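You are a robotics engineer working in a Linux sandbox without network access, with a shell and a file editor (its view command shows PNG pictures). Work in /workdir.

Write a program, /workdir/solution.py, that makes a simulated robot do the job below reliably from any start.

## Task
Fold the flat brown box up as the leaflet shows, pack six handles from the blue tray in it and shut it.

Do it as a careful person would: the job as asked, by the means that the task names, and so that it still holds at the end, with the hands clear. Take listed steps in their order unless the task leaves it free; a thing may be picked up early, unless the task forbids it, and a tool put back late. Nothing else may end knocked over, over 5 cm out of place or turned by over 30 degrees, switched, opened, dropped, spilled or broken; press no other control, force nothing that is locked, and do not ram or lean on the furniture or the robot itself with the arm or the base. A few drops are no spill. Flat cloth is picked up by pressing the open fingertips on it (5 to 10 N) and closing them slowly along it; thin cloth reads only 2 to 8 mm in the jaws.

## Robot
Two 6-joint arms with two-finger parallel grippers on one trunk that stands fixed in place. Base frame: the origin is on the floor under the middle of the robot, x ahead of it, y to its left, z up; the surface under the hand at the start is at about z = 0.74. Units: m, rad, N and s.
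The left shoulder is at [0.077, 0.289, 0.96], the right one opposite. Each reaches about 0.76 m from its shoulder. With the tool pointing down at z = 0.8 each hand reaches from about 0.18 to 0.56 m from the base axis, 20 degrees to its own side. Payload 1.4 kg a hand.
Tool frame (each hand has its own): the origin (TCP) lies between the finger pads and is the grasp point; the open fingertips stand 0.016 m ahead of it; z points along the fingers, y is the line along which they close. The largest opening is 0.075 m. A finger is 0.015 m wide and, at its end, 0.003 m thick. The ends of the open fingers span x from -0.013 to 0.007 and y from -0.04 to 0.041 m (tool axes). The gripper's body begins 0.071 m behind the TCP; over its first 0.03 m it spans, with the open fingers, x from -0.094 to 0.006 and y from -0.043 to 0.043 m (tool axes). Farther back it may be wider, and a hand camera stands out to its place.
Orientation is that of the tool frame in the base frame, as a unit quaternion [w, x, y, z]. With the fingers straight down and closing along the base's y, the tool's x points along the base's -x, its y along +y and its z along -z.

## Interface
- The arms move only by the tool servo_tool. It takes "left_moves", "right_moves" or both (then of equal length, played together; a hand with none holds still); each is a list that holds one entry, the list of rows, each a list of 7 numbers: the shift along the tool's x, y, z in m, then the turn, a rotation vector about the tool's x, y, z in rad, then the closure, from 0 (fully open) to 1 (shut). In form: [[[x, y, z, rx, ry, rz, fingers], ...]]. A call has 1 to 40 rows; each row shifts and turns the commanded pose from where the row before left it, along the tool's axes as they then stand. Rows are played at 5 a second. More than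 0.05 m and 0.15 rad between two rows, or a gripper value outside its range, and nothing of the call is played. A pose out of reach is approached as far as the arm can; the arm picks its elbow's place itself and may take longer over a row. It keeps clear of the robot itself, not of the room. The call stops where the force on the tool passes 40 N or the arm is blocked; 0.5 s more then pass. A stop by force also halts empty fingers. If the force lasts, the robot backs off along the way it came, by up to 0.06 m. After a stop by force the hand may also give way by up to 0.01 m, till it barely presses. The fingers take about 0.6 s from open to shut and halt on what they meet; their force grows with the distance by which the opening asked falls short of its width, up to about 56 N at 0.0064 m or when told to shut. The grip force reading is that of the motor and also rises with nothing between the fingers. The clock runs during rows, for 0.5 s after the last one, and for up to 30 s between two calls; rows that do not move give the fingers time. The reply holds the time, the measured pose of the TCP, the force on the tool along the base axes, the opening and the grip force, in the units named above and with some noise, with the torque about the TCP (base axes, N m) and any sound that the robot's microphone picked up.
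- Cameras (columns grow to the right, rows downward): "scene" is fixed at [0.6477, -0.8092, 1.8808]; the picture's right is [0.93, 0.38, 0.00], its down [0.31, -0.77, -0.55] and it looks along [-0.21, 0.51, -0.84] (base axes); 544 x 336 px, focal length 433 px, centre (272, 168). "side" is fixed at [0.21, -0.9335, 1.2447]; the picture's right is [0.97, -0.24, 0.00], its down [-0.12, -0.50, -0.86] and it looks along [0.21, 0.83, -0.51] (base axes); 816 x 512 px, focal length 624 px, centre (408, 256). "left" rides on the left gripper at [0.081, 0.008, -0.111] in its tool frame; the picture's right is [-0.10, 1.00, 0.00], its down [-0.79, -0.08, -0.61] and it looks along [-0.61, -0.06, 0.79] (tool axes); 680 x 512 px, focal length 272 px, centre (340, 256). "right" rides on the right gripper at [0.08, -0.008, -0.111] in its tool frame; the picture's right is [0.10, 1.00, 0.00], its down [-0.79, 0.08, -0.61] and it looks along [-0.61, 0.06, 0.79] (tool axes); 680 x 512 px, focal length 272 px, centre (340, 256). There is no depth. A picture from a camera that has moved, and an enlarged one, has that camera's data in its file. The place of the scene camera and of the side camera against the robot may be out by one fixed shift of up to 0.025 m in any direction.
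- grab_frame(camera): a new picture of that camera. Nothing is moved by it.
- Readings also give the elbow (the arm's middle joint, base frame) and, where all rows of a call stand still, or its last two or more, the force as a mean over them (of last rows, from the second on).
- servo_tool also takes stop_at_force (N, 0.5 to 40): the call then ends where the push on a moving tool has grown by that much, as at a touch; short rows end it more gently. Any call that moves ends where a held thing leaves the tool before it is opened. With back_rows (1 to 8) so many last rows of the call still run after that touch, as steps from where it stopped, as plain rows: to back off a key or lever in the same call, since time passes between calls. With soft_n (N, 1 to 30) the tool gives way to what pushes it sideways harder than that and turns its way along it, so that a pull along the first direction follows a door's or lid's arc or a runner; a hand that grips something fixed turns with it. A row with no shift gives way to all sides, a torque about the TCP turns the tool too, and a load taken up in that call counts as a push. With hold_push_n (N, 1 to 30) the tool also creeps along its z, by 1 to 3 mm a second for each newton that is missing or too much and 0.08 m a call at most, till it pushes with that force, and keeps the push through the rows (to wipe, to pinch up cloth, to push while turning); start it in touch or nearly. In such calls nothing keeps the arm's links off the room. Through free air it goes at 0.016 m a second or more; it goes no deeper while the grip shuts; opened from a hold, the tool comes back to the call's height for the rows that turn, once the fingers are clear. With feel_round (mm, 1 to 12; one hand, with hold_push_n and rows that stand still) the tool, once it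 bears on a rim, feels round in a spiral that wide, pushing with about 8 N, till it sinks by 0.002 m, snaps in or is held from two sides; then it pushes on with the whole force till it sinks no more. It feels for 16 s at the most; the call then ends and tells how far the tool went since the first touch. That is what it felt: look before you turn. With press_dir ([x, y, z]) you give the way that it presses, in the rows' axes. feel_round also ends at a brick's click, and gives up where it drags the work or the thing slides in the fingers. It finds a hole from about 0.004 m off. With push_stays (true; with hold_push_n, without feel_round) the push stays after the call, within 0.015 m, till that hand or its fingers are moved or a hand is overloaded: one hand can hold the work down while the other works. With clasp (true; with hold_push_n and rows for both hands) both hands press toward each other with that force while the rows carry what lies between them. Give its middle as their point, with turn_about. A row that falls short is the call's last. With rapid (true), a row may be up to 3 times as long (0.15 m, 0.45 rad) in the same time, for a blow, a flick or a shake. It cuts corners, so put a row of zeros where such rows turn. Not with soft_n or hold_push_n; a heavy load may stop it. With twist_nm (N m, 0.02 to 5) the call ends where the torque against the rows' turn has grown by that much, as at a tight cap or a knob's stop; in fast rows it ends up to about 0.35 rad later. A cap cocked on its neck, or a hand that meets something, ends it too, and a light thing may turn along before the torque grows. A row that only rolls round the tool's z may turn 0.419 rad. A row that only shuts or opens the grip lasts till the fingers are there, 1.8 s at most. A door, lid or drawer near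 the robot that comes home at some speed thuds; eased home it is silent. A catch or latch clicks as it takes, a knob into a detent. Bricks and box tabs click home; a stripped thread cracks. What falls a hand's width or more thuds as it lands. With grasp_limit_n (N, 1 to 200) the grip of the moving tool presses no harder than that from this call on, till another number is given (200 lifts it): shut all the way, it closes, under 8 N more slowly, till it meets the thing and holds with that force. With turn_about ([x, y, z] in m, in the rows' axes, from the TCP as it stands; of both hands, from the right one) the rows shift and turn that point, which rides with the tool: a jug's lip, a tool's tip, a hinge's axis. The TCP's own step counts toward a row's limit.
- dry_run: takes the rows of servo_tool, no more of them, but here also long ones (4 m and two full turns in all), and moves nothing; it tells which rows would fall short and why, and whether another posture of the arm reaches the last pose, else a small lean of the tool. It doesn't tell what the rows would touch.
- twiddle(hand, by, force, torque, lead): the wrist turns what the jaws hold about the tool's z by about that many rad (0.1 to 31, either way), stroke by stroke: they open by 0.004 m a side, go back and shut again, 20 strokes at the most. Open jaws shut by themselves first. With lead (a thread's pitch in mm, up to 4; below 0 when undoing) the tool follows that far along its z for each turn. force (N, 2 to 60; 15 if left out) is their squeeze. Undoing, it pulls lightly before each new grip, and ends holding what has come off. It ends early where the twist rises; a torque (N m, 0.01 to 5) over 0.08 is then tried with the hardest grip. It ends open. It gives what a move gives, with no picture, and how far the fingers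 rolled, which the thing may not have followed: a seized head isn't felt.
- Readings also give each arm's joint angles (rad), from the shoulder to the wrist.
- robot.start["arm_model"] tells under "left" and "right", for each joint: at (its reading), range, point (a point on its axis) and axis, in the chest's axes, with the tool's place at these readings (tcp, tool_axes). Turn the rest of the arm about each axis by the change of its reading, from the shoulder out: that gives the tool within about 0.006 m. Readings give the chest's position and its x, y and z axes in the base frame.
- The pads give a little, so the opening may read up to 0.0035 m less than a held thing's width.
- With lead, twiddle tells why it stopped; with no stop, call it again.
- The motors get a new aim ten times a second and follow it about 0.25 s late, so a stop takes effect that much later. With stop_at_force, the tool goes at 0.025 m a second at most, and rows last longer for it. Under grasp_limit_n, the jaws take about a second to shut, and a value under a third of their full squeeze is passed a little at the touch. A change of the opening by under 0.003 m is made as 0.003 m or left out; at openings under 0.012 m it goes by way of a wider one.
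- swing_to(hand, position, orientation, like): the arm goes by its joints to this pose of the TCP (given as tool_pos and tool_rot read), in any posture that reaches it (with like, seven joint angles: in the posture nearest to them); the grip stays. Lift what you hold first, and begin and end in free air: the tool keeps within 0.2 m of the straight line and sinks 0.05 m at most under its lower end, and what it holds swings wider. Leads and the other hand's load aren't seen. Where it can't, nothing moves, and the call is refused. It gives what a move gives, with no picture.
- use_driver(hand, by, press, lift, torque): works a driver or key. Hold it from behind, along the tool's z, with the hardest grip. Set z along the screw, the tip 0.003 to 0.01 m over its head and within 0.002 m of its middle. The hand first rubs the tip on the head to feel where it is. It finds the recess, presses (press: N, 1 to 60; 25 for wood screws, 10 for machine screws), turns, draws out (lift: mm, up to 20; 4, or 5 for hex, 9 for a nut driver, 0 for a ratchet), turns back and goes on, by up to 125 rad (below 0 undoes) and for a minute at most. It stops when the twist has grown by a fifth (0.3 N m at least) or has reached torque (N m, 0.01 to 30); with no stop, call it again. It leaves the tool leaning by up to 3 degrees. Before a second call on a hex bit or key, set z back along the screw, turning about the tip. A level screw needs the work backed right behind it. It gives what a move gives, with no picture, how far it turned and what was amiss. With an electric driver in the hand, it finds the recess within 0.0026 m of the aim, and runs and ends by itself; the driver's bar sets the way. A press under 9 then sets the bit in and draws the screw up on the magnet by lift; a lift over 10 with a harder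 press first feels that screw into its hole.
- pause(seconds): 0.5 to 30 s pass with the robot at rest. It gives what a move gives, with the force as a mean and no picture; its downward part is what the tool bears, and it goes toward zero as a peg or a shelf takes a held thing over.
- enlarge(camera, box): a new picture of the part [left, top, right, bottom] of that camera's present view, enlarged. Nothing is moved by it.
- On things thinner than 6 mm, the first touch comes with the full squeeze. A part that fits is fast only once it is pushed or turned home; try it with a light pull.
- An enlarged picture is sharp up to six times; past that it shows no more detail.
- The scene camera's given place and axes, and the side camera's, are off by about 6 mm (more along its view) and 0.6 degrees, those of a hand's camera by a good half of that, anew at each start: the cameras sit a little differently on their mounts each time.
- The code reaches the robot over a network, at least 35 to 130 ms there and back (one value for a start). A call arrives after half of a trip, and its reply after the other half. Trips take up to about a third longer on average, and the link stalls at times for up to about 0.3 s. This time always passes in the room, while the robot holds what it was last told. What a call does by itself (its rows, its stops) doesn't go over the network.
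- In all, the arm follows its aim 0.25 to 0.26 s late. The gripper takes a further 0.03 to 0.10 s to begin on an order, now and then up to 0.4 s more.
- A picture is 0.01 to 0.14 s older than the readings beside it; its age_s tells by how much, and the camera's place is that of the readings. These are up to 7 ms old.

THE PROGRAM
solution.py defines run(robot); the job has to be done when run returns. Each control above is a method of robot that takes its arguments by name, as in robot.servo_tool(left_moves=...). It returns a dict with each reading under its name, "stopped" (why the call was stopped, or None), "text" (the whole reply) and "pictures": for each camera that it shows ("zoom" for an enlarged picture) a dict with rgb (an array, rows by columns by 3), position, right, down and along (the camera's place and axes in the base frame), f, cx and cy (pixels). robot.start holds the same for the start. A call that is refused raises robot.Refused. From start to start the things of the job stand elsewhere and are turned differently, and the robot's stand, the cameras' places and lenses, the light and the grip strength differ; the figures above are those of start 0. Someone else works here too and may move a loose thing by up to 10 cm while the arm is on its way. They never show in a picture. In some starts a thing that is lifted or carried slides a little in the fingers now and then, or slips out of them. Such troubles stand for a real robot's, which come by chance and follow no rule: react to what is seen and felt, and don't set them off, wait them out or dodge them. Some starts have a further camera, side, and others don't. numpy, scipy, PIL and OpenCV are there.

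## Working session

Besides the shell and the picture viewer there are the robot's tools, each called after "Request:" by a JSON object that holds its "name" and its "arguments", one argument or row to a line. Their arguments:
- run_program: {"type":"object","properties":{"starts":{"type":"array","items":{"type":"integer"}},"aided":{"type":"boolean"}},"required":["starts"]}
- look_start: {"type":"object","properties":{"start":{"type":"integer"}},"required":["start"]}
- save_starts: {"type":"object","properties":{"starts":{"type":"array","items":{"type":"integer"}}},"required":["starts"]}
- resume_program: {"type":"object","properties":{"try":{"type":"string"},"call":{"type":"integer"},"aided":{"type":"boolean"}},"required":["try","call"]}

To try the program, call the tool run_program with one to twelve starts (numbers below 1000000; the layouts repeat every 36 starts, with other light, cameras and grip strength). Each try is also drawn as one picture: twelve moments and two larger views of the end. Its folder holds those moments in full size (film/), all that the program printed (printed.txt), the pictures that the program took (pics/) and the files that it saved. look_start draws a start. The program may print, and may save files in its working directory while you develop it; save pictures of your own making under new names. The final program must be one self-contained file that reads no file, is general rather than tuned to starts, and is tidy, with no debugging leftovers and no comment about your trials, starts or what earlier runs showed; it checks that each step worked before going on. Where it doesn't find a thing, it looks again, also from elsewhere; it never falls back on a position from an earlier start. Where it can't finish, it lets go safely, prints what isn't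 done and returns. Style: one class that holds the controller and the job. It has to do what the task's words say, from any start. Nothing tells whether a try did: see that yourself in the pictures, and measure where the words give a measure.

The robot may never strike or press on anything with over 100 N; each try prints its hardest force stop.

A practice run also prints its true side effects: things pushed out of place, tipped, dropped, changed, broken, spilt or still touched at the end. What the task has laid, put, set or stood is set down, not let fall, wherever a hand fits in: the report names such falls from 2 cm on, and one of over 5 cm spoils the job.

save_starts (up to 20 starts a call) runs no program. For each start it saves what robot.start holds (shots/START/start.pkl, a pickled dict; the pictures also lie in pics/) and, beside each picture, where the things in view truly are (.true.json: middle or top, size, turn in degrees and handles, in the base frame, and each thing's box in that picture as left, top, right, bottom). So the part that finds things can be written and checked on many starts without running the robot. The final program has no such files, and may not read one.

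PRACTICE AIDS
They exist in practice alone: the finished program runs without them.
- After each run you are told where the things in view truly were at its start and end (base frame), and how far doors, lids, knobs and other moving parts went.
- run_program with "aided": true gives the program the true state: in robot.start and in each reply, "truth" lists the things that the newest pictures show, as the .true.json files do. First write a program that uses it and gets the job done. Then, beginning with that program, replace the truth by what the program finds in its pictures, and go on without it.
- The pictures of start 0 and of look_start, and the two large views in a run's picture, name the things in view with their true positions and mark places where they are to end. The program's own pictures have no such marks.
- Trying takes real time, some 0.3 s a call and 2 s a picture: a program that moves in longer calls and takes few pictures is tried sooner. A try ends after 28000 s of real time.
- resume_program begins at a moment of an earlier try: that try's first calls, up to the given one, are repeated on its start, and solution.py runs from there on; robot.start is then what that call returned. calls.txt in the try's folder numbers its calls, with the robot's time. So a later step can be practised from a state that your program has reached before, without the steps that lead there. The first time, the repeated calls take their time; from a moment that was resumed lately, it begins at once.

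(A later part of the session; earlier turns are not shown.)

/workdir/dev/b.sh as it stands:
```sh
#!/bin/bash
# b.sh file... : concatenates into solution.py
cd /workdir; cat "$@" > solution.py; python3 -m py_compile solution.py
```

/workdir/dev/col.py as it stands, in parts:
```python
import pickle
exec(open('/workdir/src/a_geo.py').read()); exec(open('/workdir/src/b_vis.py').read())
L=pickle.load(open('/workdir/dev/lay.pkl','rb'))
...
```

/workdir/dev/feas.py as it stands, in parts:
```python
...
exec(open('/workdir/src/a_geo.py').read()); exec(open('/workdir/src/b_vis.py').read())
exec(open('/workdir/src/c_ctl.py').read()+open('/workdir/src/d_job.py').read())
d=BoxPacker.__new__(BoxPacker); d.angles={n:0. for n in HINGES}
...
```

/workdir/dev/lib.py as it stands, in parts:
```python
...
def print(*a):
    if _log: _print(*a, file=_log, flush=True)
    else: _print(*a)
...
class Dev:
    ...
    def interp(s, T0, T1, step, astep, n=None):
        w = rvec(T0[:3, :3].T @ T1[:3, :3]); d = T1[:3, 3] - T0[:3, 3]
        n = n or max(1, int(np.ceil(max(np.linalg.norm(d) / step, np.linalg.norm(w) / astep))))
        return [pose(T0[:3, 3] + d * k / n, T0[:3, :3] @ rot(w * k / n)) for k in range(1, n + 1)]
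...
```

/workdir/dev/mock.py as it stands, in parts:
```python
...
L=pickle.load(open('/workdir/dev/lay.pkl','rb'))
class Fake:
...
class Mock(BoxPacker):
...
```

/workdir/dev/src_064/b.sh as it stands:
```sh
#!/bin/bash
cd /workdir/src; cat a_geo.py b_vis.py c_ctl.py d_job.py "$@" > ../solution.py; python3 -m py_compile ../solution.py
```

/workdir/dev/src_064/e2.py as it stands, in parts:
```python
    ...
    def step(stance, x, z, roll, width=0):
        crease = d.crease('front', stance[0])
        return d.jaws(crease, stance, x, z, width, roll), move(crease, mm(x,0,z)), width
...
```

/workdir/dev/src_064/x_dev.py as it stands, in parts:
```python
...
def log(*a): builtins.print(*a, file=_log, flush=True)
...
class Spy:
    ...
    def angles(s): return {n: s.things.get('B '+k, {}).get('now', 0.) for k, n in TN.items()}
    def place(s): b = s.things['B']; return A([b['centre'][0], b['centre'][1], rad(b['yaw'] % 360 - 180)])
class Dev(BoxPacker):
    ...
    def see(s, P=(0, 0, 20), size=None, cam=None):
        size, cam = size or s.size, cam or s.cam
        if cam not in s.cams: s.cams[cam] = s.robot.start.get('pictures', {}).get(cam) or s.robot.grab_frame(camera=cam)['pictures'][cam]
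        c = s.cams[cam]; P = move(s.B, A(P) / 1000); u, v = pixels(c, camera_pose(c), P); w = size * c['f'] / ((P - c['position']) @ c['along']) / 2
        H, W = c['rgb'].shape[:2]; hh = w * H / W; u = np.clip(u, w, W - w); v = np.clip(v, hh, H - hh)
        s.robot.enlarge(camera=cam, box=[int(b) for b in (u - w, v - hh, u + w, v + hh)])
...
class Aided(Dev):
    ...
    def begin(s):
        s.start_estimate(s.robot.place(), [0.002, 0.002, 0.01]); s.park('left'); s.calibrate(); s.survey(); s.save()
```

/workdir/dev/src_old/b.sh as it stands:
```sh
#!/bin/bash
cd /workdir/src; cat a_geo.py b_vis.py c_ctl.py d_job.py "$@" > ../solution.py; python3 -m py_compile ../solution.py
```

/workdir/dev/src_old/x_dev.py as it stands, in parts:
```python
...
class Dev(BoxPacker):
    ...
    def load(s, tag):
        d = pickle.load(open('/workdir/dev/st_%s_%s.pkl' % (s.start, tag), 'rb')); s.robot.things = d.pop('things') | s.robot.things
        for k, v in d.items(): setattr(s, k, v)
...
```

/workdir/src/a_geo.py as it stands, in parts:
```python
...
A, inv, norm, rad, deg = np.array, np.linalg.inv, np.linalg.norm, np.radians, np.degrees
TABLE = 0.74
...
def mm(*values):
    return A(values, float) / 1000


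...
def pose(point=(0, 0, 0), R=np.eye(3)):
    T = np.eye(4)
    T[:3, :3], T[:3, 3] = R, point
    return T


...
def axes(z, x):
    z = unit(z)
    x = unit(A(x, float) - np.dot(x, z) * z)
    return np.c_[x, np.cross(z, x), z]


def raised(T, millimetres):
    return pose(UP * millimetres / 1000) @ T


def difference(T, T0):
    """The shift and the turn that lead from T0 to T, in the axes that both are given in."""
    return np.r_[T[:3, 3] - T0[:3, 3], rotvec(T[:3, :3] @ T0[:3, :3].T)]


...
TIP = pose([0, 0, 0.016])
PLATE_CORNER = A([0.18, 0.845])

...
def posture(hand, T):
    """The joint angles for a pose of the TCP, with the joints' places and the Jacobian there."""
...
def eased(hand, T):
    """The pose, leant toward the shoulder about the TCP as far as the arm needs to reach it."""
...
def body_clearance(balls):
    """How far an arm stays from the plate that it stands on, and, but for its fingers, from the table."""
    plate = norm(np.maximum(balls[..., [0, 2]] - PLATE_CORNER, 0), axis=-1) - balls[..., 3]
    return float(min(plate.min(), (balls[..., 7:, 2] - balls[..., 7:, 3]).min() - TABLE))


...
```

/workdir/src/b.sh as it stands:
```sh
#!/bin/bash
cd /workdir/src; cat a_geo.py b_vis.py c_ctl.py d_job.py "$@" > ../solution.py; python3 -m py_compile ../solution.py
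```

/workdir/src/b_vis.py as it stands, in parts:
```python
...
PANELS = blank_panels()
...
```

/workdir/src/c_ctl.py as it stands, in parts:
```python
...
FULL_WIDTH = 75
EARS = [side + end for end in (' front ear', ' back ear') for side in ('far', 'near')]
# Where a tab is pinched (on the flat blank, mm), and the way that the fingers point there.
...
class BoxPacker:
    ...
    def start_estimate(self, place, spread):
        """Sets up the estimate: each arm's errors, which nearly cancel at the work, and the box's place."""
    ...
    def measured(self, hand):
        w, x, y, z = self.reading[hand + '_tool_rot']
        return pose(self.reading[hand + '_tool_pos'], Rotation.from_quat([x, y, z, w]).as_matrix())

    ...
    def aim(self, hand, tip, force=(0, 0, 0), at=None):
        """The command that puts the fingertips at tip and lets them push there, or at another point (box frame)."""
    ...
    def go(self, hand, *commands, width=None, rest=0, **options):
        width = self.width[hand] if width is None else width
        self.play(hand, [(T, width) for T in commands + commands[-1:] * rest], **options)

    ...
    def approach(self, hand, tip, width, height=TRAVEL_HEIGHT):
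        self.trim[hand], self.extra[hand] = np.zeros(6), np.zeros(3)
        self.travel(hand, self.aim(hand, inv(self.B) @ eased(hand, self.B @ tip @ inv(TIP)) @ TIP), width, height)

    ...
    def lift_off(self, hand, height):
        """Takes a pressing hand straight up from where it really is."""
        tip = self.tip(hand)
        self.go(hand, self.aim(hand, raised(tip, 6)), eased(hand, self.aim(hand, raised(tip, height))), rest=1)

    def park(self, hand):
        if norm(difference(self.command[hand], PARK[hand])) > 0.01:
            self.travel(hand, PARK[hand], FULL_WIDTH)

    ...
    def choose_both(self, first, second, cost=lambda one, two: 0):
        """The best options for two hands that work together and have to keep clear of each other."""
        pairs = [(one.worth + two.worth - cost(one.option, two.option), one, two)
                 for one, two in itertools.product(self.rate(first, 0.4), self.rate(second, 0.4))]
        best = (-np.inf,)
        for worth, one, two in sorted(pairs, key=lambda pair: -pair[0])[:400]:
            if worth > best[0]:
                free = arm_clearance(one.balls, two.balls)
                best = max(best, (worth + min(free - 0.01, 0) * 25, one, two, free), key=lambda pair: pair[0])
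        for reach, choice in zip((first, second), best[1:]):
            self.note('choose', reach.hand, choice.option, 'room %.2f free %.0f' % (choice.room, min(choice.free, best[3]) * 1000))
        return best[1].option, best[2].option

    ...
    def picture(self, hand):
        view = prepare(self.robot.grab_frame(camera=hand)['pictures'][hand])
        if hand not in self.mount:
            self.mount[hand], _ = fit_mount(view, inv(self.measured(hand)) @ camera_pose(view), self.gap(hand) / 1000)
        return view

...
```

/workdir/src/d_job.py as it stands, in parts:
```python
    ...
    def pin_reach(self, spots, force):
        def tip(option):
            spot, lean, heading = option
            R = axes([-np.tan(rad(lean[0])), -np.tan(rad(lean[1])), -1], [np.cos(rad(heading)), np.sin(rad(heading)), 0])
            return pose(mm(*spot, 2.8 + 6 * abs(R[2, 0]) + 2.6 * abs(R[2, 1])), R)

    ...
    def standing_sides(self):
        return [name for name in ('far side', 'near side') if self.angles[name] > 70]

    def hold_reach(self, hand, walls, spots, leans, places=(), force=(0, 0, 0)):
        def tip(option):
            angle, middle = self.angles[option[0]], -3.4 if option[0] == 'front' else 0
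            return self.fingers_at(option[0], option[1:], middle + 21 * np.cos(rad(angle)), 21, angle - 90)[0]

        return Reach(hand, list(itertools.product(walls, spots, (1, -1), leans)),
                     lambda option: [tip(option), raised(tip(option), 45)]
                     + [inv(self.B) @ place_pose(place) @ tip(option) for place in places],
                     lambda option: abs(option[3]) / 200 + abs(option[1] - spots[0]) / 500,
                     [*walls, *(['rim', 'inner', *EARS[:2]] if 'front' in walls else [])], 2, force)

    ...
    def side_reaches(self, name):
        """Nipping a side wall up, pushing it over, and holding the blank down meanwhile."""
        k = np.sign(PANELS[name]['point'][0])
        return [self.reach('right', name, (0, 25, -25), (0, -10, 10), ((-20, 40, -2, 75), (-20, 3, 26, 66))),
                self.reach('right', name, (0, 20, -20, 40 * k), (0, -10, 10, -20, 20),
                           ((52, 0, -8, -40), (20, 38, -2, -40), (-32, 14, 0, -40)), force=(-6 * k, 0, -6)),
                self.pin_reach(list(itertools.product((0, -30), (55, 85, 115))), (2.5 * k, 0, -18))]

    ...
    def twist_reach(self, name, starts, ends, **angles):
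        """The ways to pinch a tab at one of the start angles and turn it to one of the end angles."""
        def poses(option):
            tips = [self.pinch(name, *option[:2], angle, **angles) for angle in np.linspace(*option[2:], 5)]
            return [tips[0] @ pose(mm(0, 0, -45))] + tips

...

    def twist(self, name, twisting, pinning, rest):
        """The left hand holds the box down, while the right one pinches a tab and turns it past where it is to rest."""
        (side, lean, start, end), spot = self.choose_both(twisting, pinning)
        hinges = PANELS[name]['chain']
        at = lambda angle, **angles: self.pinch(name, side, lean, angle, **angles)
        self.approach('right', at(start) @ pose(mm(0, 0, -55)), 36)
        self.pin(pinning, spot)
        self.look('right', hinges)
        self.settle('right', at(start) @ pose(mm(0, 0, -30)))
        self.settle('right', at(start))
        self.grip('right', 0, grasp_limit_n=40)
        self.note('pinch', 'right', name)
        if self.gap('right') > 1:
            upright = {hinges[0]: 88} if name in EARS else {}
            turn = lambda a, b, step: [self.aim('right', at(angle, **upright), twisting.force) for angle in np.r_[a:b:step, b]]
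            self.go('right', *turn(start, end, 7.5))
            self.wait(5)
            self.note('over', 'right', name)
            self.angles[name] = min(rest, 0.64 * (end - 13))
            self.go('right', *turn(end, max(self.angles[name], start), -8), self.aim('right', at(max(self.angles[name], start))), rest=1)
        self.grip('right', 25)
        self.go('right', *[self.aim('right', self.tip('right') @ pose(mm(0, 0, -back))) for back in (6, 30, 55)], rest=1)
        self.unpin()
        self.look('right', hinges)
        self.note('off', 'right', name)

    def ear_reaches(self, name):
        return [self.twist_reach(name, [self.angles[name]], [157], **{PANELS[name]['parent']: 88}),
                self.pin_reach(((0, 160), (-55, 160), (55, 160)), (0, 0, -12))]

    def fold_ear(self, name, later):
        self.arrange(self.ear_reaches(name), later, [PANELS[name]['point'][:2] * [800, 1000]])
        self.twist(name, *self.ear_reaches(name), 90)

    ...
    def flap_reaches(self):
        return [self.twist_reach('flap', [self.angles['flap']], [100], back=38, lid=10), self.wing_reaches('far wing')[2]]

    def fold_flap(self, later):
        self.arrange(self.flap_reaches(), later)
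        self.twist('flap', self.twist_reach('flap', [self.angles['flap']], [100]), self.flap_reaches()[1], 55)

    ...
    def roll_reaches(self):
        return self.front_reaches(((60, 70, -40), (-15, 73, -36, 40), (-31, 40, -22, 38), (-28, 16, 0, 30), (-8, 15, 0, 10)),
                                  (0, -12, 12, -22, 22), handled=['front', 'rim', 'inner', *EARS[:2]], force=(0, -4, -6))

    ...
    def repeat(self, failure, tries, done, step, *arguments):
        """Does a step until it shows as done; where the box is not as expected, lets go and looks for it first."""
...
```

View /workdir/shots/0/pics/000_scene.png

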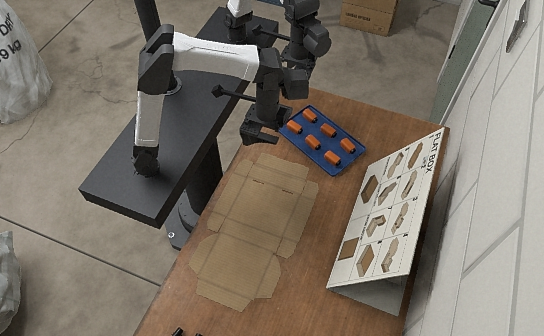

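```bash
cd /workdir; python3 - <<'EOF'
import pickle, numpy as np
p=pickle.load(open('shots/0/start.pkl','rb'))['pictures']['scene']
for uv in ((157,219),(79,187)):
    d=np.array(p['along'])+(uv[0]-p['cx'])/p['f']*np.array(p['right'])+(uv[1]-p['cy'])/p['f']*np.array(p['down'])
    print([np.round(p['position']+d*(z-p['position'][2])/d[2],3) for z in (0.845,0.89)])
p='src/a_geo.py'; s=open(p).read()
s=s.replace("PLATE_CORNER = A([0.18, 0.845])","PLATE_CORNER = A([0.18, 0.43, 0.845])")
s=s.replace("np.maximum(balls[..., [0, 2]] - PLATE_CORNER, 0)","np.maximum(balls[..., :3] * [1, -1, 1] - PLATE_CORNER, 0)")
open(p,'w').write(s)
p='src/c_ctl.py'; s=open(p).read()
s=s.replace("EARS = [side + end for end in (' front ear', ' back ear') for side in ('far', 'near')]","EARS = ['far front ear', 'far back ear', 'near back ear', 'near front ear']\nFRONT = ['front', 'rim', 'inner', 'far front ear', 'near front ear']")
s=s.replace("min(free - 0.01, 0) * 25, one","min(free - 0.006, 0) * 25, one")
open(p,'w').write(s)
p='src/d_job.py'; s=open(p).read()
s=s.replace("[*walls, *(['rim', 'inner', *EARS[:2]] if 'front' in walls else [])]","FRONT if 'front' in walls else walls")
s=s.replace("handled=['front', 'rim', 'inner', *EARS[:2]]","handled=FRONT")
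s=s.replace("itertools.product((0, -30), (55, 85, 115))","itertools.product((0, -20 * k, -45 * k, -30), (40, 60, 85, 115))")
s=s.replace("def twist(self, name, twisting, pinning, rest):","def twist(self, name, twisting, pinning, rest, **held):")
s=s.replace('''            upright = {hinges[0]: 88} if name in EARS else {}
            turn = lambda a, b, step: [self.aim('right', at(angle, **upright), twisting.force) for angle in np.r_[a:b:step, b]]
''','''            bent = lambda angle: {hinge: np.interp(angle, [start, start + 40], [self.angles[hinge], held[hinge]]) for hinge in held}
            turn = lambda a, b, step: [self.aim('right', at(angle, **bent(angle)), twisting.force) for angle in np.r_[a:b:step, b]]
''')
s=s.replace("self.tip('right') @ pose(mm(0, 0, -back))) for back in (6, 30, 55)], rest=1)","self.tip('right') @ pose(mm(0, 0, -back))) for back in (6, 25)],\n                eased('right', self.aim('right', self.tip('right') @ pose(mm(0, 0, -55)))), rest=1)")
s=s.replace("self.twist(name, *self.ear_reaches(name), 90)","self.twist(name, *self.ear_reaches(name), 90, **{PANELS[name]['parent']: 88})")
s=s.replace("[100], back=38, lid=10), self.wing","[100], back=30, lid=3), self.wing")
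s=s.replace("self.twist('flap', self.twist_reach('flap', [self.angles['flap']], [100]), self.flap_reaches()[1], 55)","self.twist('flap', *self.flap_reaches(), 55, back=self.angles['back'] - 8, lid=self.angles['lid'] - 7)")
open(p,'w').write(s)
EOF
cat > src/e6.py <<'EOF'
@guard
def run(robot):
    d = Aided(robot); d.shots = ('st',); d.quiet = ('follow',); d.size = 0.3
    if not d.resumed: d.begin()
    d.repeat('x', 4, lambda: d.angles['near side'] > 78, d.fold_side, 'near side', d.side_reaches('far side'))
    d.repeat('x', 4, lambda: d.angles['far side'] > 78, d.fold_side, 'far side', [d.ear_reaches(n)[0] for n in EARS])
EOF
bash src/b.sh x_dev.py e6.py; cat dev/logs.sh
```

```text
[array([ 0.169, -0.443,  0.845]), array([ 0.19 , -0.459,  0.89 ])]
[array([-0.083, -0.438,  0.845]), array([-0.051, -0.455,  0.89 ])]
#!/bin/bash
# logs.sh [grep -v pattern]: logs of the newest run call
cd /workdir; N=$(ls runs | tail -1 | cut -c1-3); for r in runs/${N}_*; do echo "== $r"; grep -v "${1:-^-- ck}" $r/log.txt | cut -c1-${2:-160}; done
```

Request:
{"name": "run_program", "arguments": {
  "starts": [0,3,11,14],
  "aided": true
}}

```text
start 0: the program ran to its end; ended at 170 s after 83 calls; force stops 0; side effects: none; picture: runs/067_start0/film.png
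truly, at the start (base frame, m): flat brown box middle [0.385, -0.231, 0.741], turned -180.0 degrees; handle middle [0.368, 0.07, 0.757], turned 73.0 degrees; flat brown box inside top [0.385, -0.233, 0.743], turned -180.0 degrees; handle middle [0.399, 0.135, 0.757], turned 63.0 degrees; handle middle [0.445, 0.034, 0.757], turned 62.0 degrees; handle middle [0.476, 0.099, 0.757], turned 70.0 degrees; handle middle [0.553, 0.063, 0.757], turned 59.0 degrees; handle middle [0.522, -0.002, 0.757], turned 69.0 degrees; flat brown box right front ear middle [0.274, -0.13, 0.741], turned to -0.0 degrees (shut 90.0, open 0.0); flat brown box front wall middle [0.384, -0.131, 0.741], turned to -0.0 degrees (shut 90.0, open 0.0); flat brown box wall top middle [0.384, -0.103, 0.741], turned to -0.0 degrees (shut 90.0, open 0.0); flat brown box inner wall middle [0.384, -0.076, 0.741], turned to 0.0 degrees (shut 90.0, open 0.0); flat brown box right side middle [0.274, -0.232, 0.741], turned to 0.0 degrees (shut 90.0, open 0.0); blue tray middle [0.46, 0.066, 0.746], turned 65.0 degrees; flat brown box left front ear middle [0.495, -0.128, 0.741], turned to -0.0 degrees (shut 90.0, open 0.0); flat brown box right back ear middle [0.275, -0.332, 0.741], turned to 0.0 degrees (shut 90.0, open 0.0)
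truly, at the end (base frame, m): flat brown box middle [0.386, -0.228, 0.742], turned -180.0 degrees; handle middle [0.368, 0.07, 0.757], turned 73.0 degrees; flat brown box inside top [0.386, -0.229, 0.743], turned -180.0 degrees; handle middle [0.399, 0.135, 0.757], turned 63.0 degrees; handle middle [0.445, 0.034, 0.757], turned 62.0 degrees; handle middle [0.476, 0.099, 0.757], turned 70.0 degrees; handle middle [0.553, 0.063, 0.757], turned 59.0 degrees; handle middle [0.522, -0.002, 0.757], turned 69.0 degrees; flat brown box back wall middle [0.386, -0.328, 0.742], turned to -0.0 degrees (shut 90.0, open 0.0); flat brown box front wall middle [0.386, -0.127, 0.742], turned to 0.1 degrees (shut 90.0, open 0.0); flat brown box right side middle [0.276, -0.228, 0.747], turned to 13.8 degrees (shut 90.0, open 0.0); flat brown box left side middle [0.496, -0.227, 0.742], turned to 0.1 degrees (shut 90.0, open 0.0); flat brown box wall top middle [0.385, -0.1, 0.742], turned to -0.0 degrees (shut 90.0, open 0.0); flat brown box right back ear middle [0.276, -0.328, 0.747], turned to 0.0 degrees (shut 90.0, open 0.0); flat brown box left back ear middle [0.497, -0.328, 0.742], turned to 0.2 degrees (shut 90.0, open 0.0); flat brown box right front ear middle [0.276, -0.126, 0.747], turned to -0.0 degrees (shut 90.0, open 0.0)
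truly, parts that move: flat brown box right front ear turns from 90 (shut) to 0 (open) degrees: -0 at the start, -0 to -0 on the way, -0 at the end; flat brown box front wall turns from 90 (shut) to 0 (open) degrees: -0 at the start, -0 to 0.1 on the way, 0.1 at the end; flat brown box wall top turns from 90 (shut) to 0 (open) degrees: -0 at the start, -0 to -0 on the way, -0 at the end; flat brown box inner wall turns from 90 (shut) to 0 (open) degrees: 0 at the start, 0 to 0 on the way, -0 at the end; flat brown box right side turns from 90 (shut) to 0 (open) degrees: 0 at the start, 0 to 13.8 on the way, 13.8 at the end; flat brown box left front ear turns from 90 (shut) to 0 (open) degrees: -0 at the start, -0 to 0.2 on the way, 0.2 at the end; flat brown box right back ear turns from 90 (shut) to 0 (open) degrees: 0 at the start, 0 to 0 on the way, 0 at the end; flat brown box left side turns from 90 (shut) to 0 (open) degrees: 0 at the start, 0 to 0.1 on the way, 0.1 at the end

start 3: the program ran to its end; ended at 171 s after 84 calls; force stops 0; side effects: none; picture: runs/067_start3/film.png
truly, at the start (base frame, m): flat brown box middle [0.418, -0.295, 0.741], turned -180.0 degrees; handle middle [0.489, 0.003, 0.757], turned -160.0 degrees; flat brown box inside top [0.418, -0.297, 0.743], turned -180.0 degrees; handle middle [0.419, -0.013, 0.757], turned -170.0 degrees; handle middle [0.383, 0.153, 0.757], turned -174.0 degrees; handle middle [0.401, 0.07, 0.757], turned -163.0 degrees; handle middle [0.471, 0.086, 0.757], turned -171.0 degrees; handle middle [0.453, 0.169, 0.757], turned -164.0 degrees; flat brown box right front ear middle [0.307, -0.193, 0.741], turned to -0.0 degrees (shut 90.0, open 0.0); flat brown box front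 wall middle [0.418, -0.194, 0.741], turned to -0.0 degrees (shut 90.0, open 0.0); flat brown box wall top middle [0.417, -0.167, 0.741], turned to -0.0 degrees (shut 90.0, open 0.0); flat brown box right side middle [0.308, -0.296, 0.741], turned to 0.0 degrees (shut 90.0, open 0.0); flat brown box inner wall middle [0.417, -0.14, 0.741], turned to 0.0 degrees (shut 90.0, open 0.0); flat brown box right back ear middle [0.308, -0.396, 0.741], turned to 0.0 degrees (shut 90.0, open 0.0); flat brown box left front ear middle [0.528, -0.192, 0.741], turned to -0.0 degrees (shut 90.0, open 0.0); flat brown box back wall middle [0.419, -0.396, 0.741], turned to -0.0 degrees (shut 90.0, open 0.0)
truly, at the end (base frame, m): flat brown box middle [0.412, -0.29, 0.742], turned -179.0 degrees; handle middle [0.489, 0.003, 0.757], turned -160.0 degrees; flat brown box inside top [0.412, -0.292, 0.743], turned -179.0 degrees; handle middle [0.419, -0.013, 0.757], turned -170.0 degrees; handle middle [0.383, 0.153, 0.757], turned -174.0 degrees; handle middle [0.401, 0.07, 0.757], turned -163.0 degrees; handle middle [0.471, 0.086, 0.757], turned -171.0 degrees; handle middle [0.453, 0.169, 0.757], turned -164.0 degrees; flat brown box right side middle [0.302, -0.293, 0.748], turned to 16.0 degrees (shut 90.0, open 0.0); flat brown box front wall middle [0.409, -0.189, 0.741], turned to -0.0 degrees (shut 90.0, open 0.0); flat brown box back wall middle [0.414, -0.391, 0.742], turned to -0.0 degrees (shut 90.0, open 0.0); flat brown box left side middle [0.522, -0.288, 0.742], turned to 0.1 degrees (shut 90.0, open 0.0); flat brown box wall top middle [0.409, -0.162, 0.742], turned to 0.1 degrees (shut 90.0, open 0.0); flat brown box right back ear middle [0.305, -0.393, 0.748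], turned to 0.1 degrees (shut 90.0, open 0.0); flat brown box right front ear middle [0.3, -0.19, 0.748], turned to -0.0 degrees (shut 90.0, open 0.0); flat brown box left back ear middle [0.525, -0.388, 0.742], turned to 0.0 degrees (shut 90.0, open 0.0)
truly, parts that move: flat brown box right front ear turns from 90 (shut) to 0 (open) degrees: -0 at the start, -0 to -0 on the way, -0 at the end; flat brown box front wall turns from 90 (shut) to 0 (open) degrees: -0 at the start, -0 to -0 on the way, -0 at the end; flat brown box wall top turns from 90 (shut) to 0 (open) degrees: -0 at the start, -0 to 0.1 on the way, 0.1 at the end; flat brown box right side turns from 90 (shut) to 0 (open) degrees: 0 at the start, 0 to 16 on the way, 16 at the end; flat brown box inner wall turns from 90 (shut) to 0 (open) degrees: 0 at the start, 0 to 0.1 on the way, 0.1 at the end; flat brown box right back ear turns from 90 (shut) to 0 (open) degrees: 0 at the start, 0 to 0.1 on the way, 0.1 at the end; flat brown box left front ear turns from 90 (shut) to 0 (open) degrees: -0 at the start, -0 to 0.1 on the way, 0.1 at the end; flat brown box back wall turns from 90 (shut) to 0 (open) degrees: -0 at the start, -0 to 0.1 on the way, -0 at the end

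start 11: the program ran to its end; ended at 102 s after 46 calls; force stops 0; side effects: none; picture: runs/067_start11/film.png
truly, at the start (base frame, m): flat brown box middle [0.354, -0.103, 0.741], turned -177.0 degrees; handle middle [0.352, 0.262, 0.757], turned -110.0 degrees; flat brown box inside top [0.354, -0.104, 0.743], turned -177.0 degrees; handle middle [0.507, 0.193, 0.757], turned -106.0 degrees; handle middle [0.478, 0.127, 0.757], turned -116.0 degrees; handle middle [0.4, 0.162, 0.757], turned -109.0 degrees; handle middle [0.323, 0.196, 0.757], turned -120.0 degrees; handle middle [0.43, 0.227, 0.757], turned -117.0 degrees; flat brown box right front ear middle [0.238, -0.006, 0.741], turned to -0.0 degrees (shut 90.0, open 0.0); flat brown box front wall middle [0.348, -0.002, 0.741], turned to -0.0 degrees (shut 90.0, open 0.0); flat brown box wall top middle [0.347, 0.025, 0.741], turned to -0.0 degrees (shut 90.0, open 0.0); flat brown box inner wall middle [0.345, 0.052, 0.741], turned to 0.0 degrees (shut 90.0, open 0.0); flat brown box right side middle [0.244, -0.109, 0.741], turned to 0.0 degrees (shut 90.0, open 0.0); flat brown box left front ear middle [0.459, 0.006, 0.741], turned to -0.0 degrees (shut 90.0, open 0.0); flat brown box right back ear middle [0.249, -0.209, 0.741], turned to 0.0 degrees (shut 90.0, open 0.0); flat brown box left side middle [0.465, -0.096, 0.741], turned to 0.0 degrees (shut 90.0, open 0.0)
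truly, at the end (base frame, m): flat brown box middle [0.354, -0.102, 0.741], turned -177.0 degrees; handle middle [0.352, 0.262, 0.757], turned -110.0 degrees; flat brown box inside top [0.355, -0.104, 0.743], turned -177.0 degrees; handle middle [0.507, 0.193, 0.757], turned -106.0 degrees; handle middle [0.478, 0.127, 0.757], turned -116.0 degrees; handle middle [0.4, 0.162, 0.757], turned -109.0 degrees; handle middle [0.323, 0.196, 0.757], turned -120.0 degrees; handle middle [0.43, 0.227, 0.757], turned -117.0 degrees; flat brown box right side middle [0.245, -0.109, 0.748], turned to 14.9 degrees (shut 90.0, open 0.0); flat brown box front wall middle [0.349, -0.002, 0.742], turned to 0.0 degrees (shut 90.0, open 0.0); flat brown box back wall middle [0.36, -0.203, 0.742], turned to 0.1 degrees (shut 90.0, open 0.0); flat brown box left side middle [0.465, -0.096, 0.742], turned to 0.0 degrees (shut 90.0, open 0.0); flat brown box wall top middle [0.347, 0.025, 0.742], turned to 0.0 degrees (shut 90.0, open 0.0); flat brown box right front ear middle [0.239, -0.006, 0.748], turned to 0.0 degrees (shut 90.0, open 0.0); flat brown box right back ear middle [0.251, -0.209, 0.748], turned to 0.1 degrees (shut 90.0, open 0.0); flat brown box left front ear middle [0.459, 0.006, 0.742], turned to 0.0 degrees (shut 90.0, open 0.0)
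truly, parts that move: flat brown box right front ear turns from 90 (shut) to 0 (open) degrees: -0 at the start, -0 to -0 on the way, 0 at the end; flat brown box front wall turns from 90 (shut) to 0 (open) degrees: -0 at the start, -0 to -0 on the way, 0 at the end; flat brown box wall top turns from 90 (shut) to 0 (open) degrees: -0 at the start, -0 to -0 on the way, 0 at the end; flat brown box inner wall turns from 90 (shut) to 0 (open) degrees: 0 at the start, 0 to 0 on the way, 0 at the end; flat brown box right side turns from 90 (shut) to 0 (open) degrees: 0 at the start, 0 to 14.9 on the way, 14.9 at the end; flat brown box left front ear turns from 90 (shut) to 0 (open) degrees: -0 at the start, -0 to -0 on the way, 0 at the end; flat brown box right back ear turns from 90 (shut) to 0 (open) degrees: 0 at the start, 0 to 0.1 on the way, 0.1 at the end; flat brown box left side turns from 90 (shut) to 0 (open) degrees: 0 at the start, 0 to 0 on the way, 0 at the end

start 14: the program ran to its end; ended at 142 s after 68 calls; force stops 0; side effects: none; picture: runs/067_start14/film.png
truly, at the start (base frame, m): flat brown box middle [0.506, -0.101, 0.741], turned 177.0 degrees; handle middle [0.675, 0.244, 0.757], turned -93.0 degrees; flat brown box inside top [0.506, -0.103, 0.743], turned 177.0 degrees; handle middle [0.592, 0.26, 0.757], turned -104.0 degrees; handle middle [0.495, 0.205, 0.757], turned -107.0 degrees; handle middle [0.508, 0.276, 0.757], turned -97.0 degrees; handle middle [0.578, 0.189, 0.757], turned -96.0 degrees; handle middle [0.662, 0.173, 0.757], turned -103.0 degrees; flat brown box right side middle [0.395, -0.095, 0.741], turned to 0.0 degrees (shut 90.0, open 0.0); flat brown box right front ear middle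 [0.401, 0.007, 0.741], turned to -0.0 degrees (shut 90.0, open 0.0); flat brown box right back ear middle [0.39, -0.195, 0.741], turned to 0.0 degrees (shut 90.0, open 0.0); flat brown box front wall middle [0.511, -0.001, 0.741], turned to -0.0 degrees (shut 90.0, open 0.0); flat brown box back wall middle [0.5, -0.202, 0.741], turned to -0.0 degrees (shut 90.0, open 0.0); flat brown box wall top middle [0.513, 0.027, 0.741], turned to -0.0 degrees (shut 90.0, open 0.0); flat brown box right lid wing middle [0.395, -0.295, 0.741], turned to 0.0 degrees (shut 90.0, open 0.0); flat brown box inner wall middle [0.514, 0.054, 0.741], turned to 0.0 degrees (shut 90.0, open 0.0)
truly, at the end (base frame, m): flat brown box middle [0.506, -0.1, 0.742], turned 177.0 degrees; handle middle [0.675, 0.244, 0.757], turned -93.0 degrees; flat brown box inside top [0.506, -0.101, 0.743], turned 177.0 degrees; handle middle [0.592, 0.26, 0.757], turned -104.0 degrees; handle middle [0.495, 0.205, 0.757], turned -107.0 degrees; handle middle [0.508, 0.276, 0.757], turned -97.0 degrees; handle middle [0.578, 0.189, 0.757], turned -96.0 degrees; handle middle [0.662, 0.173, 0.757], turned -103.0 degrees; flat brown box right side middle [0.397, -0.093, 0.748], turned to 14.7 degrees (shut 90.0, open 0.0); flat brown box front wall middle [0.512, 0.001, 0.742], turned to 0.0 degrees (shut 90.0, open 0.0); flat brown box back wall middle [0.501, -0.2, 0.741], turned to -0.0 degrees (shut 90.0, open 0.0); flat brown box left side middle [0.617, -0.106, 0.742], turned to 0.0 degrees (shut 90.0, open 0.0); flat brown box wall top middle [0.513, 0.028, 0.742], turned to -0.0 degrees (shut 90.0, open 0.0); flat brown box right front ear middle [0.402, 0.009, 0.748], turned to -0.0 degrees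 (shut 90.0, open 0.0); flat brown box right back ear middle [0.391, -0.194, 0.748], turned to 0.1 degrees (shut 90.0, open 0.0); flat brown box left front ear middle [0.622, -0.003, 0.742], turned to 0.1 degrees (shut 90.0, open 0.0)
truly, parts that move: flat brown box right side turns from 90 (shut) to 0 (open) degrees: 0 at the start, 0 to 14.7 on the way, 14.7 at the end; flat brown box right front ear turns from 90 (shut) to 0 (open) degrees: -0 at the start, -0 to -0 on the way, -0 at the end; flat brown box right back ear turns from 90 (shut) to 0 (open) degrees: 0 at the start, 0 to 0.1 on the way, 0.1 at the end; flat brown box front wall turns from 90 (shut) to 0 (open) degrees: -0 at the start, -0 to -0 on the way, 0 at the end; flat brown box back wall turns from 90 (shut) to 0 (open) degrees: -0 at the start, -0 to 0.1 on the way, -0 at the end; flat brown box wall top turns from 90 (shut) to 0 (open) degrees: -0 at the start, -0 to -0 on the way, -0 at the end; flat brown box right lid wing turns from 90 (shut) to 0 (open) degrees: 0 at the start, 0 to 0 on the way, 0 at the end; flat brown box inner wall turns from 90 (shut) to 0 (open) degrees: 0 at the start, 0 to 0 on the way, -0 at the end
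```

```bash
cd /workdir; bash dev/logs.sh 'zzz' 150 | sed 's/np.float64//g; s/np.int64//g' | uniq | head -150
```

```text
== runs/067_start0
   survey  0.235
-- ck 22 real 27
   choose right (0, 1, 0) room 0.57 free 55
planted r #27 near side [-67 0 2|-142 1 -1] F -0 -0 18 gap 74.8 g 0 
shut    r #28 near side [-69 1 1|-137 1 -1] F -1 -1 18 gap 68.3 g 13 
off     r #31 nipped [-69 -1 37|-143 -1 35] F 1 -1 0 gap 74.5 g 0 box 384 -232 0 t0 ns=14
-- ck 31 real 38
   choose right (-20, -1, 0) room 0.23 free 17
   choose left (((45.0), 40), (-10, 40), 135) room 0.25 free 17
   NOTE 37 stopped in row 3 (left hand): the arm was blocked (hand on something outside); the commanded pose is now the measured one
   lost  stopped in row 3 (left hand): the arm was blocked (hand on something outside); the commanded pose is now the measured one
-- ck 48 real 63
   choose right (0, -1, 0) room 0.29 free 8
   choose left (((45.0), 40), (-10, 40), 180) room 0.31 free 8
   NOTE 54 stopped in row 3 (left hand): the arm was blocked; the commanded pose is now the measured one
   lost  stopped in row 3 (left hand): the arm was blocked; the commanded pose is now the measured one
-- ck 65 real 93
   choose right (0, -1, 0) room 0.29 free 12
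   choose left (((45.0), 40), (-10, 40), 135) room 0.26 free 12
   NOTE 72 stopped in row 3 (left hand): the arm was blocked (hand on something outside); the commanded pose is now the measured one
   lost  stopped in row 3 (left hand): the arm was blocked (hand on something outside); the commanded pose is now the measured one
-- ck 83 real 130
UNFINISHED x
== runs/067_start11
   survey  0.23
-- ck 22 real 27
   choose right (0, 1, 0) room 0.54 free 26
planted r #27 near side [-67 -1 2|-142 -1 -1] F -2 1 20 gap 74.9 g 0 
shut    r #28 near side [-68 -1 2|-135 -1 -1] F -5 -3 18 gap 66.5 g 16 
off     r #31 nipped [-69 -2 38|-144 -3 36] F -0 -1 -1 gap 74.9 g 0 box 354 -102 3 t0 ns=15
-- ck 31 real 38
   choose right (0, 1, 0) room 0.70 free -7
   choose left (((45.0), 40), (0, 33), 180) room 0.83 free -7
   NOTE 32 right hand out of reach, approached as far as the arm can: row 5 (row 5: the arm would meet the robot's body; short by 0.026 m and 0.0 rad)
   lost  out of reach
-- ck 36 real 49
   choose right (0, 1, 0) room 0.69 free -7
   choose left (((45.0), 40), (0, 33), 180) room 0.82 free -7
   NOTE 37 right hand out of reach, approached as far as the arm can: row 14 (row 14: the arm would meet the robot's body; short by 0.024 m and 0.0 ra
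   lost  out of reach
-- ck 41 real 59
   choose right (0, 1, 0) room 0.69 free -7
   choose left (((45.0), 40), (0, 33), 180) room 0.83 free -7
   NOTE 42 right hand out of reach, approached as far as the arm can: row 14 (row 14: the arm would meet the robot's body; short by 0.024 m and 0.0 ra
   lost  out of reach
-- ck 46 real 72
UNFINISHED x
== runs/067_start14
   survey  0.37
-- ck 22 real 28
   choose right (25, 1, -10) room 0.20 free 62
planted r #26 near side [-66 -27 1|-141 -27 -2] F -2 1 18 gap 74.8 g 0 
shut    r #27 near side [-66 -26 1|-134 -27 -2] F -1 0 18 gap 67.6 g 12 
off     r #30 nipped [-66 -28 38|-140 -28 35] F 0 -1 -1 gap 74.8 g 0 box 506 -101 -3 t0 ns=15
-- ck 30 real 39
   choose right (0, 1, -10) room 0.61 free -12
   choose left (((20.0), 40), (-10, 40), 225) room 0.26 free -12
   NOTE 32 left hand out of reach, approached as far as the arm can: row 15 (row 15: the arm would meet the other arm; short by 0.021 m and 0.0 rad)
   lost  out of reach
   NOTE 35 right hand out of reach, approached as far as the arm can: row 1 (row 1: the arm would meet the other arm; short by 0.006 m and 0.0 rad)
   NOTE 36 right hand out of reach, approached as far as the arm can: row 1 (row 1: the arm would meet the other arm; short by 0.025 m and 0.0 rad)
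   lost  while clearing
-- ck 40 real 53
   choose right (0, 1, -10) room 0.61 free -15
   choose left ((0, 40), (-10, 40), 180) room 0.27 free -15
   NOTE 47 stopped in row 3 (left hand): the arm was blocked; the commanded pose is now the measured one
   lost  stopped in row 3 (left hand): the arm was blocked; the commanded pose is now the measured one
-- ck 58 real 81
   choose right (0, 1, -10) room 0.60 free -12
   choose left (((20.0), 40), (-10, 40), 225) room 0.25 free -12
   NOTE 60 left hand out of reach, approached as far as the arm can: row 15 (row 15: the arm would meet the other arm; short by 0.035 m and 0.017 rad)
   lost  out of reach
   NOTE 61 right hand out of reach, approached as far as the arm can: row 1 (row 1: the arm would meet the other arm; short by 0.004 m and 0.017 rad)
   NOTE 63 right hand out of reach, approached as far as the arm can: row 1 (row 1: the arm would meet the other arm; short by 0.005 m and 0.0 rad)
   NOTE 64 right hand out of reach, approached as far as the arm can: row 1 (row 1: the arm would meet the other arm; short by 0.047 m and 0.0 rad)
   lost  while clearing
-- ck 68 real 100
UNFINISHED x
== runs/067_start3
   survey  0.235
-- ck 22 real 27
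   choose right (0, 1, 0) room 0.50 free 55
planted r #27 near side [-67 0 3|-142 0 0] F 1 1 20 gap 74.8 g 0 
shut    r #28 near side [-68 0 3|-137 0 0] F -0 1 20 gap 68.4 g 14 
off     r #31 nipped [-69 -1 37|-143 -1 35] F -0 0 -0 gap 74.4 g 0 box 417 -295 0 t0 ns=16
-- ck 31 real 38
   choose right (0, -1, 0) room 0.42 free 7
   choose left ((-30, 85), (0, 33), 225) room 0.32 free 7
   NOTE 37 stopped in row 3 (left hand): the arm was blocked (hand on something outside); the commanded pose is now the measured one
   lost  stopped in row 3 (left hand): the arm was blocked (hand on something outside); the commanded pose is now the measured one
-- ck 48 real 63
   choose right ((-40.0), -1, 0) room 0.40 free 7
   choose left (((20.0), 85), (-10, 40), 180) room 0.22 free 7
   NOTE 55 stopped in row 3 (left hand): the arm was blocked; the commanded pose is now the measured one
   lost  stopped in row 3 (left hand): the arm was blocked; the commanded pose is now the measured one
-- ck 66 real 94
   choose right ((-40.0), -1, 0) room 0.39 free 7
   choose left (((20.0), 85), (-10, 40), 180) room 0.23 free 7
   NOTE 73 stopped in row 3 (left hand): the arm was blocked; the commanded pose is now the measured one
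   lost  stopped in row 3 (left hand): the arm was blocked; the commanded pose is now the measured one
-- ck 84 real 131
UNFINISHED x
```

```bash
cd /workdir; cat > src/e7.py <<'EOF'
@guard
def run(robot):
    d = Aided(robot); d.start_estimate(d.robot.place(), [0.002, 0.002, 0.01]); d.park('right')
    for lean in (0.8, 0.4):
      for plan, rest, rows in (((9, 18), 1, 2), ((9, 18), 4, 2), ((9, 18), 1, 10), ((9, 13.5, 18), 1, 1), ((9, 12, 15, 18), 1, 1), ((18,), 4, 10), ((14,), 1, 3), ((12,), 1, 3), ((4, 14), 1, 3), ((7, 14), 1, 3)):
        R = axes([0, -lean, -1], [-1, 0, 0]); tip = pose(mm(0, 70, 2.8 + 6 * abs(R[2, 0]) + 2.6 * abs(R[2, 1])), R)
        d.approach('left', raised(tip, 20), 0, TABLE + 0.02); d.go('left', *[d.aim('left', raised(tip, z)) for z in (12, 8, 4, 0, -3)]); f0 = 0; out = []
        try:
            for f in plan:
                c0, m0 = d.command['left'], d.measured('left'); cmd = d.aim('left', tip, [0, 0, -f]); step = difference(cmd, c0)
                out.append('%g: step %.0f %.2f' % (f, norm(step[:3]) * 1000, norm(step[3:])))
                d.go('left', *[d.aim('left', tip, [0, 0, -g]) for g in np.linspace(f0, f, rows + 1)[1:]], rest=rest); f0 = f
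                e = difference(cmd, d.measured('left')); out.append('err %.0f %.2f |' % (norm(e[:3]) * 1000, norm(e[3:])))
        except Lost: out.append('BLOCKED')
        log(lean, rest, rows, *out); d.lift_off('left', 25)
EOF
bash src/b.sh x_dev.py e7.py
```

```text
(no output)
```

Request:
{"name": "run_program", "arguments": {
  "starts": [5],
  "aided": true
}}

```text
start 5: the program ran to its end; ended at 162 s after 101 calls; force stops 0; side effects: none; picture: runs/068_start5/film.png
truly, at the start (base frame, m): flat brown box middle [0.43, -0.17, 0.741], turned 180.0 degrees; handle middle [0.514, 0.126, 0.757], turned -80.0 degrees; flat brown box inside top [0.43, -0.172, 0.743], turned 180.0 degrees; handle middle [0.333, 0.162, 0.757], turned -74.0 degrees; handle middle [0.499, 0.197, 0.757], turned -70.0 degrees; handle middle [0.416, 0.179, 0.757], turned -81.0 degrees; handle middle [0.431, 0.109, 0.757], turned -73.0 degrees; handle middle [0.348, 0.091, 0.757], turned -84.0 degrees; flat brown box right front ear middle [0.32, -0.067, 0.741], turned to -0.0 degrees (shut 90.0, open 0.0); flat brown box right side middle [0.319, -0.17, 0.741], turned to 0.0 degrees (shut 90.0, open 0.0); flat brown box front wall middle [0.43, -0.069, 0.741], turned to -0.0 degrees (shut 90.0, open 0.0); flat brown box wall top middle [0.43, -0.042, 0.741], turned to -0.0 degrees (shut 90.0, open 0.0); flat brown box inner wall middle [0.43, -0.015, 0.741], turned to 0.0 degrees (shut 90.0, open 0.0); flat brown box right back ear middle [0.319, -0.27, 0.741], turned to 0.0 degrees (shut 90.0, open 0.0); flat brown box back wall middle [0.43, -0.271, 0.741], turned to -0.0 degrees (shut 90.0, open 0.0); flat brown box left front ear middle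 [0.541, -0.068, 0.741], turned to -0.0 degrees (shut 90.0, open 0.0)
truly, at the end (base frame, m): flat brown box middle [0.429, -0.166, 0.742], turned -180.0 degrees; handle middle [0.514, 0.126, 0.757], turned -80.0 degrees; flat brown box inside top [0.429, -0.168, 0.743], turned -180.0 degrees; handle middle [0.333, 0.162, 0.757], turned -74.0 degrees; handle middle [0.499, 0.197, 0.757], turned -70.0 degrees; handle middle [0.416, 0.179, 0.757], turned -81.0 degrees; handle middle [0.431, 0.109, 0.757], turned -73.0 degrees; handle middle [0.348, 0.091, 0.757], turned -84.0 degrees; flat brown box front wall middle [0.428, -0.065, 0.742], turned to 0.0 degrees (shut 90.0, open 0.0); flat brown box wall top middle [0.428, -0.038, 0.742], turned to 0.0 degrees (shut 90.0, open 0.0); flat brown box inner wall middle [0.428, -0.011, 0.742], turned to -0.0 degrees (shut 90.0, open 0.0); flat brown box left front ear middle [0.539, -0.063, 0.742], turned to 0.1 degrees (shut 90.0, open 0.0); flat brown box right front ear middle [0.318, -0.064, 0.742], turned to 0.1 degrees (shut 90.0, open 0.0); flat brown box left side middle [0.539, -0.165, 0.742], turned to 0.0 degrees (shut 90.0, open 0.0); flat brown box right side middle [0.318, -0.166, 0.742], turned to 0.0 degrees (shut 90.0, open 0.0); flat brown box back wall middle [0.429, -0.267, 0.742], turned to -0.1 degrees (shut 90.0, open 0.0)
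truly, parts that move: flat brown box right front ear turns from 90 (shut) to 0 (open) degrees: -0 at the start, -0 to 0.1 on the way, 0.1 at the end; flat brown box right side turns from 90 (shut) to 0 (open) degrees: 0 at the start, 0 to 0 on the way, 0 at the end; flat brown box front wall turns from 90 (shut) to 0 (open) degrees: -0 at the start, -0 to 0.1 on the way, 0 at the end; flat brown box wall top turns from 90 (shut) to 0 (open) degrees: -0 at the start, -0 to -0 on the way, 0 at the end; flat brown box inner wall turns from 90 (shut) to 0 (open) degrees: 0 at the start, 0 to 0 on the way, -0 at the end; flat brown box right back ear turns from 90 (shut) to 0 (open) degrees: 0 at the start, 0 to 0 on the way, 0 at the end; flat brown box back wall turns from 90 (shut) to 0 (open) degrees: -0 at the start, -0.1 to -0 on the way, -0.1 at the end; flat brown box left front ear turns from 90 (shut) to 0 (open) degrees: -0 at the start, -0 to 0.1 on the way, 0.1 at the end
```

```bash
cd /workdir; grep -v NOTE runs/068_start5/log.txt | cut -c1-200
```

```text
0.8 1 2 9: step 57 0.16 err 59 0.16 | 18: step 58 0.17 err 113 0.32 |
0.8 4 2 9: step 57 0.16 err 59 0.16 | 18: step 58 0.17 err 113 0.31 |
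0.8 1 10 9: step 57 0.16 err 61 0.16 | 18: step 58 0.17 err 115 0.30 |
0.8 1 1 9: step 57 0.16 err 61 0.17 | 13.5: step 29 0.08 err 88 0.24 | 18: step 29 0.08 err 115 0.31 |
0.8 1 1 9: step 57 0.16 err 61 0.16 | 12: step 20 0.05 err 79 0.22 | 15: step 19 0.06 err 97 0.27 | 18: step 19 0.06 err 115 0.32 |
0.8 4 10 18: step 115 0.33 err 115 0.31 |
0.8 1 3 14: step 89 0.25 err 91 0.25 |
0.8 1 3 12: step 76 0.22 err 79 0.21 |
0.8 1 3 4: step 24 0.07 err 30 0.08 | 14: step 65 0.18 err 91 0.25 |
0.8 1 3 7: step 43 0.13 err 49 0.13 | 14: step 46 0.13 err 91 0.24 |
0.4 1 2 9: step 49 0.13 err 48 0.11 | 18: step 50 0.13 err 95 0.24 |
0.4 4 2 9: step 49 0.13 err 49 0.12 | 18: step 50 0.13 err 95 0.24 |
0.4 1 10 9: step 49 0.13 err 49 0.12 | 18: step 50 0.13 err 96 0.24 |
0.4 1 1 9: step 49 0.13 err 49 0.12 | 13.5: step 25 0.06 err 73 0.18 | 18: step 25 0.07 err 95 0.24 |
0.4 1 1 9: step 49 0.13 err 49 0.12 | 12: step 17 0.04 err 64 0.16 | 15: step 17 0.04 err 80 0.20 | 18: step 17 0.04 err 95 0.24 |
0.4 4 10 18: step 99 0.26 err 95 0.23 |
0.4 1 3 14: step 76 0.20 err 75 0.19 |
0.4 1 3 12: step 65 0.17 err 65 0.16 |
0.4 1 3 4: step 20 0.06 err 23 0.05 | 14: step 56 0.14 err 75 0.19 |
0.4 1 3 7: step 37 0.10 err 38 0.09 | 14: step 39 0.10 err 75 0.18 |
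```

```bash
cd /workdir; cat > /tmp/p.py <<'EOF'
import sys; sys.argv=['x','[]']
exec(open('/workdir/dev/mock.py').read())
def case(i,spot,lean,head,F,tag):
    r=Fake(i); d=Mock(r); d.start_estimate(L[i]['place'],[.002,.002,.01])
    tip=d.pin_reach([spot],F).poses((spot,lean,head))[0]
    c,m=d.aim('left',tip,F),d.aim('left',tip); e=difference(c,m); a,b=posture('left',c),posture('left',m)
    print(tag,'pos',np.round(e[:3]*1000),'%.0f ang %.2f'%(norm(e[:3])*1000,norm(e[3:])),'dq',np.round(a['q']-b['q'],3),'q',np.round(a['q'],2),'z %.3f'%c[2,3], 'room %.2f'%a['room'])
case(5,(-45,55),(0,14),180,(0,0,-29),'ok  ')
case(5,(-45,55),(0,33),180,(0,0,-27.5),'ok  ')
case(5,(45,55),(0,33),90,(0,0,-23),'ok  ')
case(5,(0,70),(0,38.7),180,(0,0,-18),'ok  ')
case(5,(-45,55),(0,33),180,(0,0,-29),'fail')
case(5,(45,55),(0,33),90,(0,0,-24.5),'fail')
case(0,(45,40),(-10,40),135,(-2.5,0,-18),'fail')
case(0,(45,40),(-10,40),180,(-2.5,0,-18),'fail')
case(3,(-30,85),(0,33),225,(-2.5,0,-18),'fail')
case(3,(20,85),(-10,40),180,(-2.5,0,-18),'fail')
case(14,(0,40),(-10,40),180,(-2.5,0,-18),'fail')
EOF
python3 /tmp/p.py; sed -n 36,39p runs/067_start3/calls.txt | cut -c1-400
```

```text
ok   pos [ -39.   82. -110.] 143 ang 0.36 dq [0.    0.18  0.093 0.039 0.178 0.031] q [-0.79  1.35  0.99  0.92  0.01 -0.77] z 0.657 room 0.28
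ok   pos [ -59.  105. -117.] 168 ang 0.49 dq [0.    0.169 0.093 0.165 0.264 0.066] q [-0.71  1.16  1.47  0.52 -0.17 -0.73] z 0.649 room 0.75
ok   pos [ -70.   82. -112.] 156 ang 0.42 dq [ 0.     0.161  0.09   0.159  0.101 -0.   ] q [-0.7   1.36  0.92  0.85 -0.33  0.78] z 0.658 room 0.23
ok   pos [-39.  61. -92.] 117 ang 0.33 dq [0.    0.114 0.062 0.107 0.195 0.05 ] q [-0.6   1.19  1.32  0.47 -0.35 -0.67] z 0.674 room 0.59
fail pos [ -63.  112. -122.] 177 ang 0.52 dq [0.    0.178 0.099 0.174 0.278 0.069] q [-0.71  1.17  1.47  0.53 -0.15 -0.73] z 0.644 room 0.76
fail pos [ -76.   88. -118.] 165 ang 0.45 dq [ 0.     0.171  0.096  0.169  0.108 -0.   ] q [-0.7   1.37  0.92  0.86 -0.32  0.78] z 0.653 room 0.24
fail pos [ -75.   84. -114.] 160 ang 0.45 dq [-0.015  0.136  0.084  0.232  0.07   0.027] q [-0.82  1.31  1.07  0.55 -0.28 -0.24] z 0.658 room 0.35
fail pos [ -74.   84. -120.] 164 ang 0.46 dq [-0.015  0.135  0.083  0.238  0.11   0.051] q [-0.78  1.31  1.15  0.5  -0.27 -0.88] z 0.650 room 0.42
fail pos [ -62.   85. -117.] 158 ang 0.44 dq [-0.016  0.133  0.081  0.213  0.141  0.04 ] q [-0.84  1.33  1.1   0.67 -0.24 -1.56] z 0.654 room 0.37
fail pos [ -74.   85. -127.] 170 ang 0.47 dq [-0.016  0.14   0.085  0.24   0.107  0.051] q [-0.79  1.42  0.94  0.6  -0.26 -0.89] z 0.643 room 0.25
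fail pos [ -70.   57. -104.] 137 ang 0.38 dq [-0.01   0.127  0.075  0.164  0.162  0.051] q [-0.48  1.31  1.09  0.61 -0.4  -0.55] z 0.664 room 0.37
36 75.0 s servo_tool
37 76.7 s servo_tool
38 77.5 s servo_tool
39 78.8 s servo_tool
```

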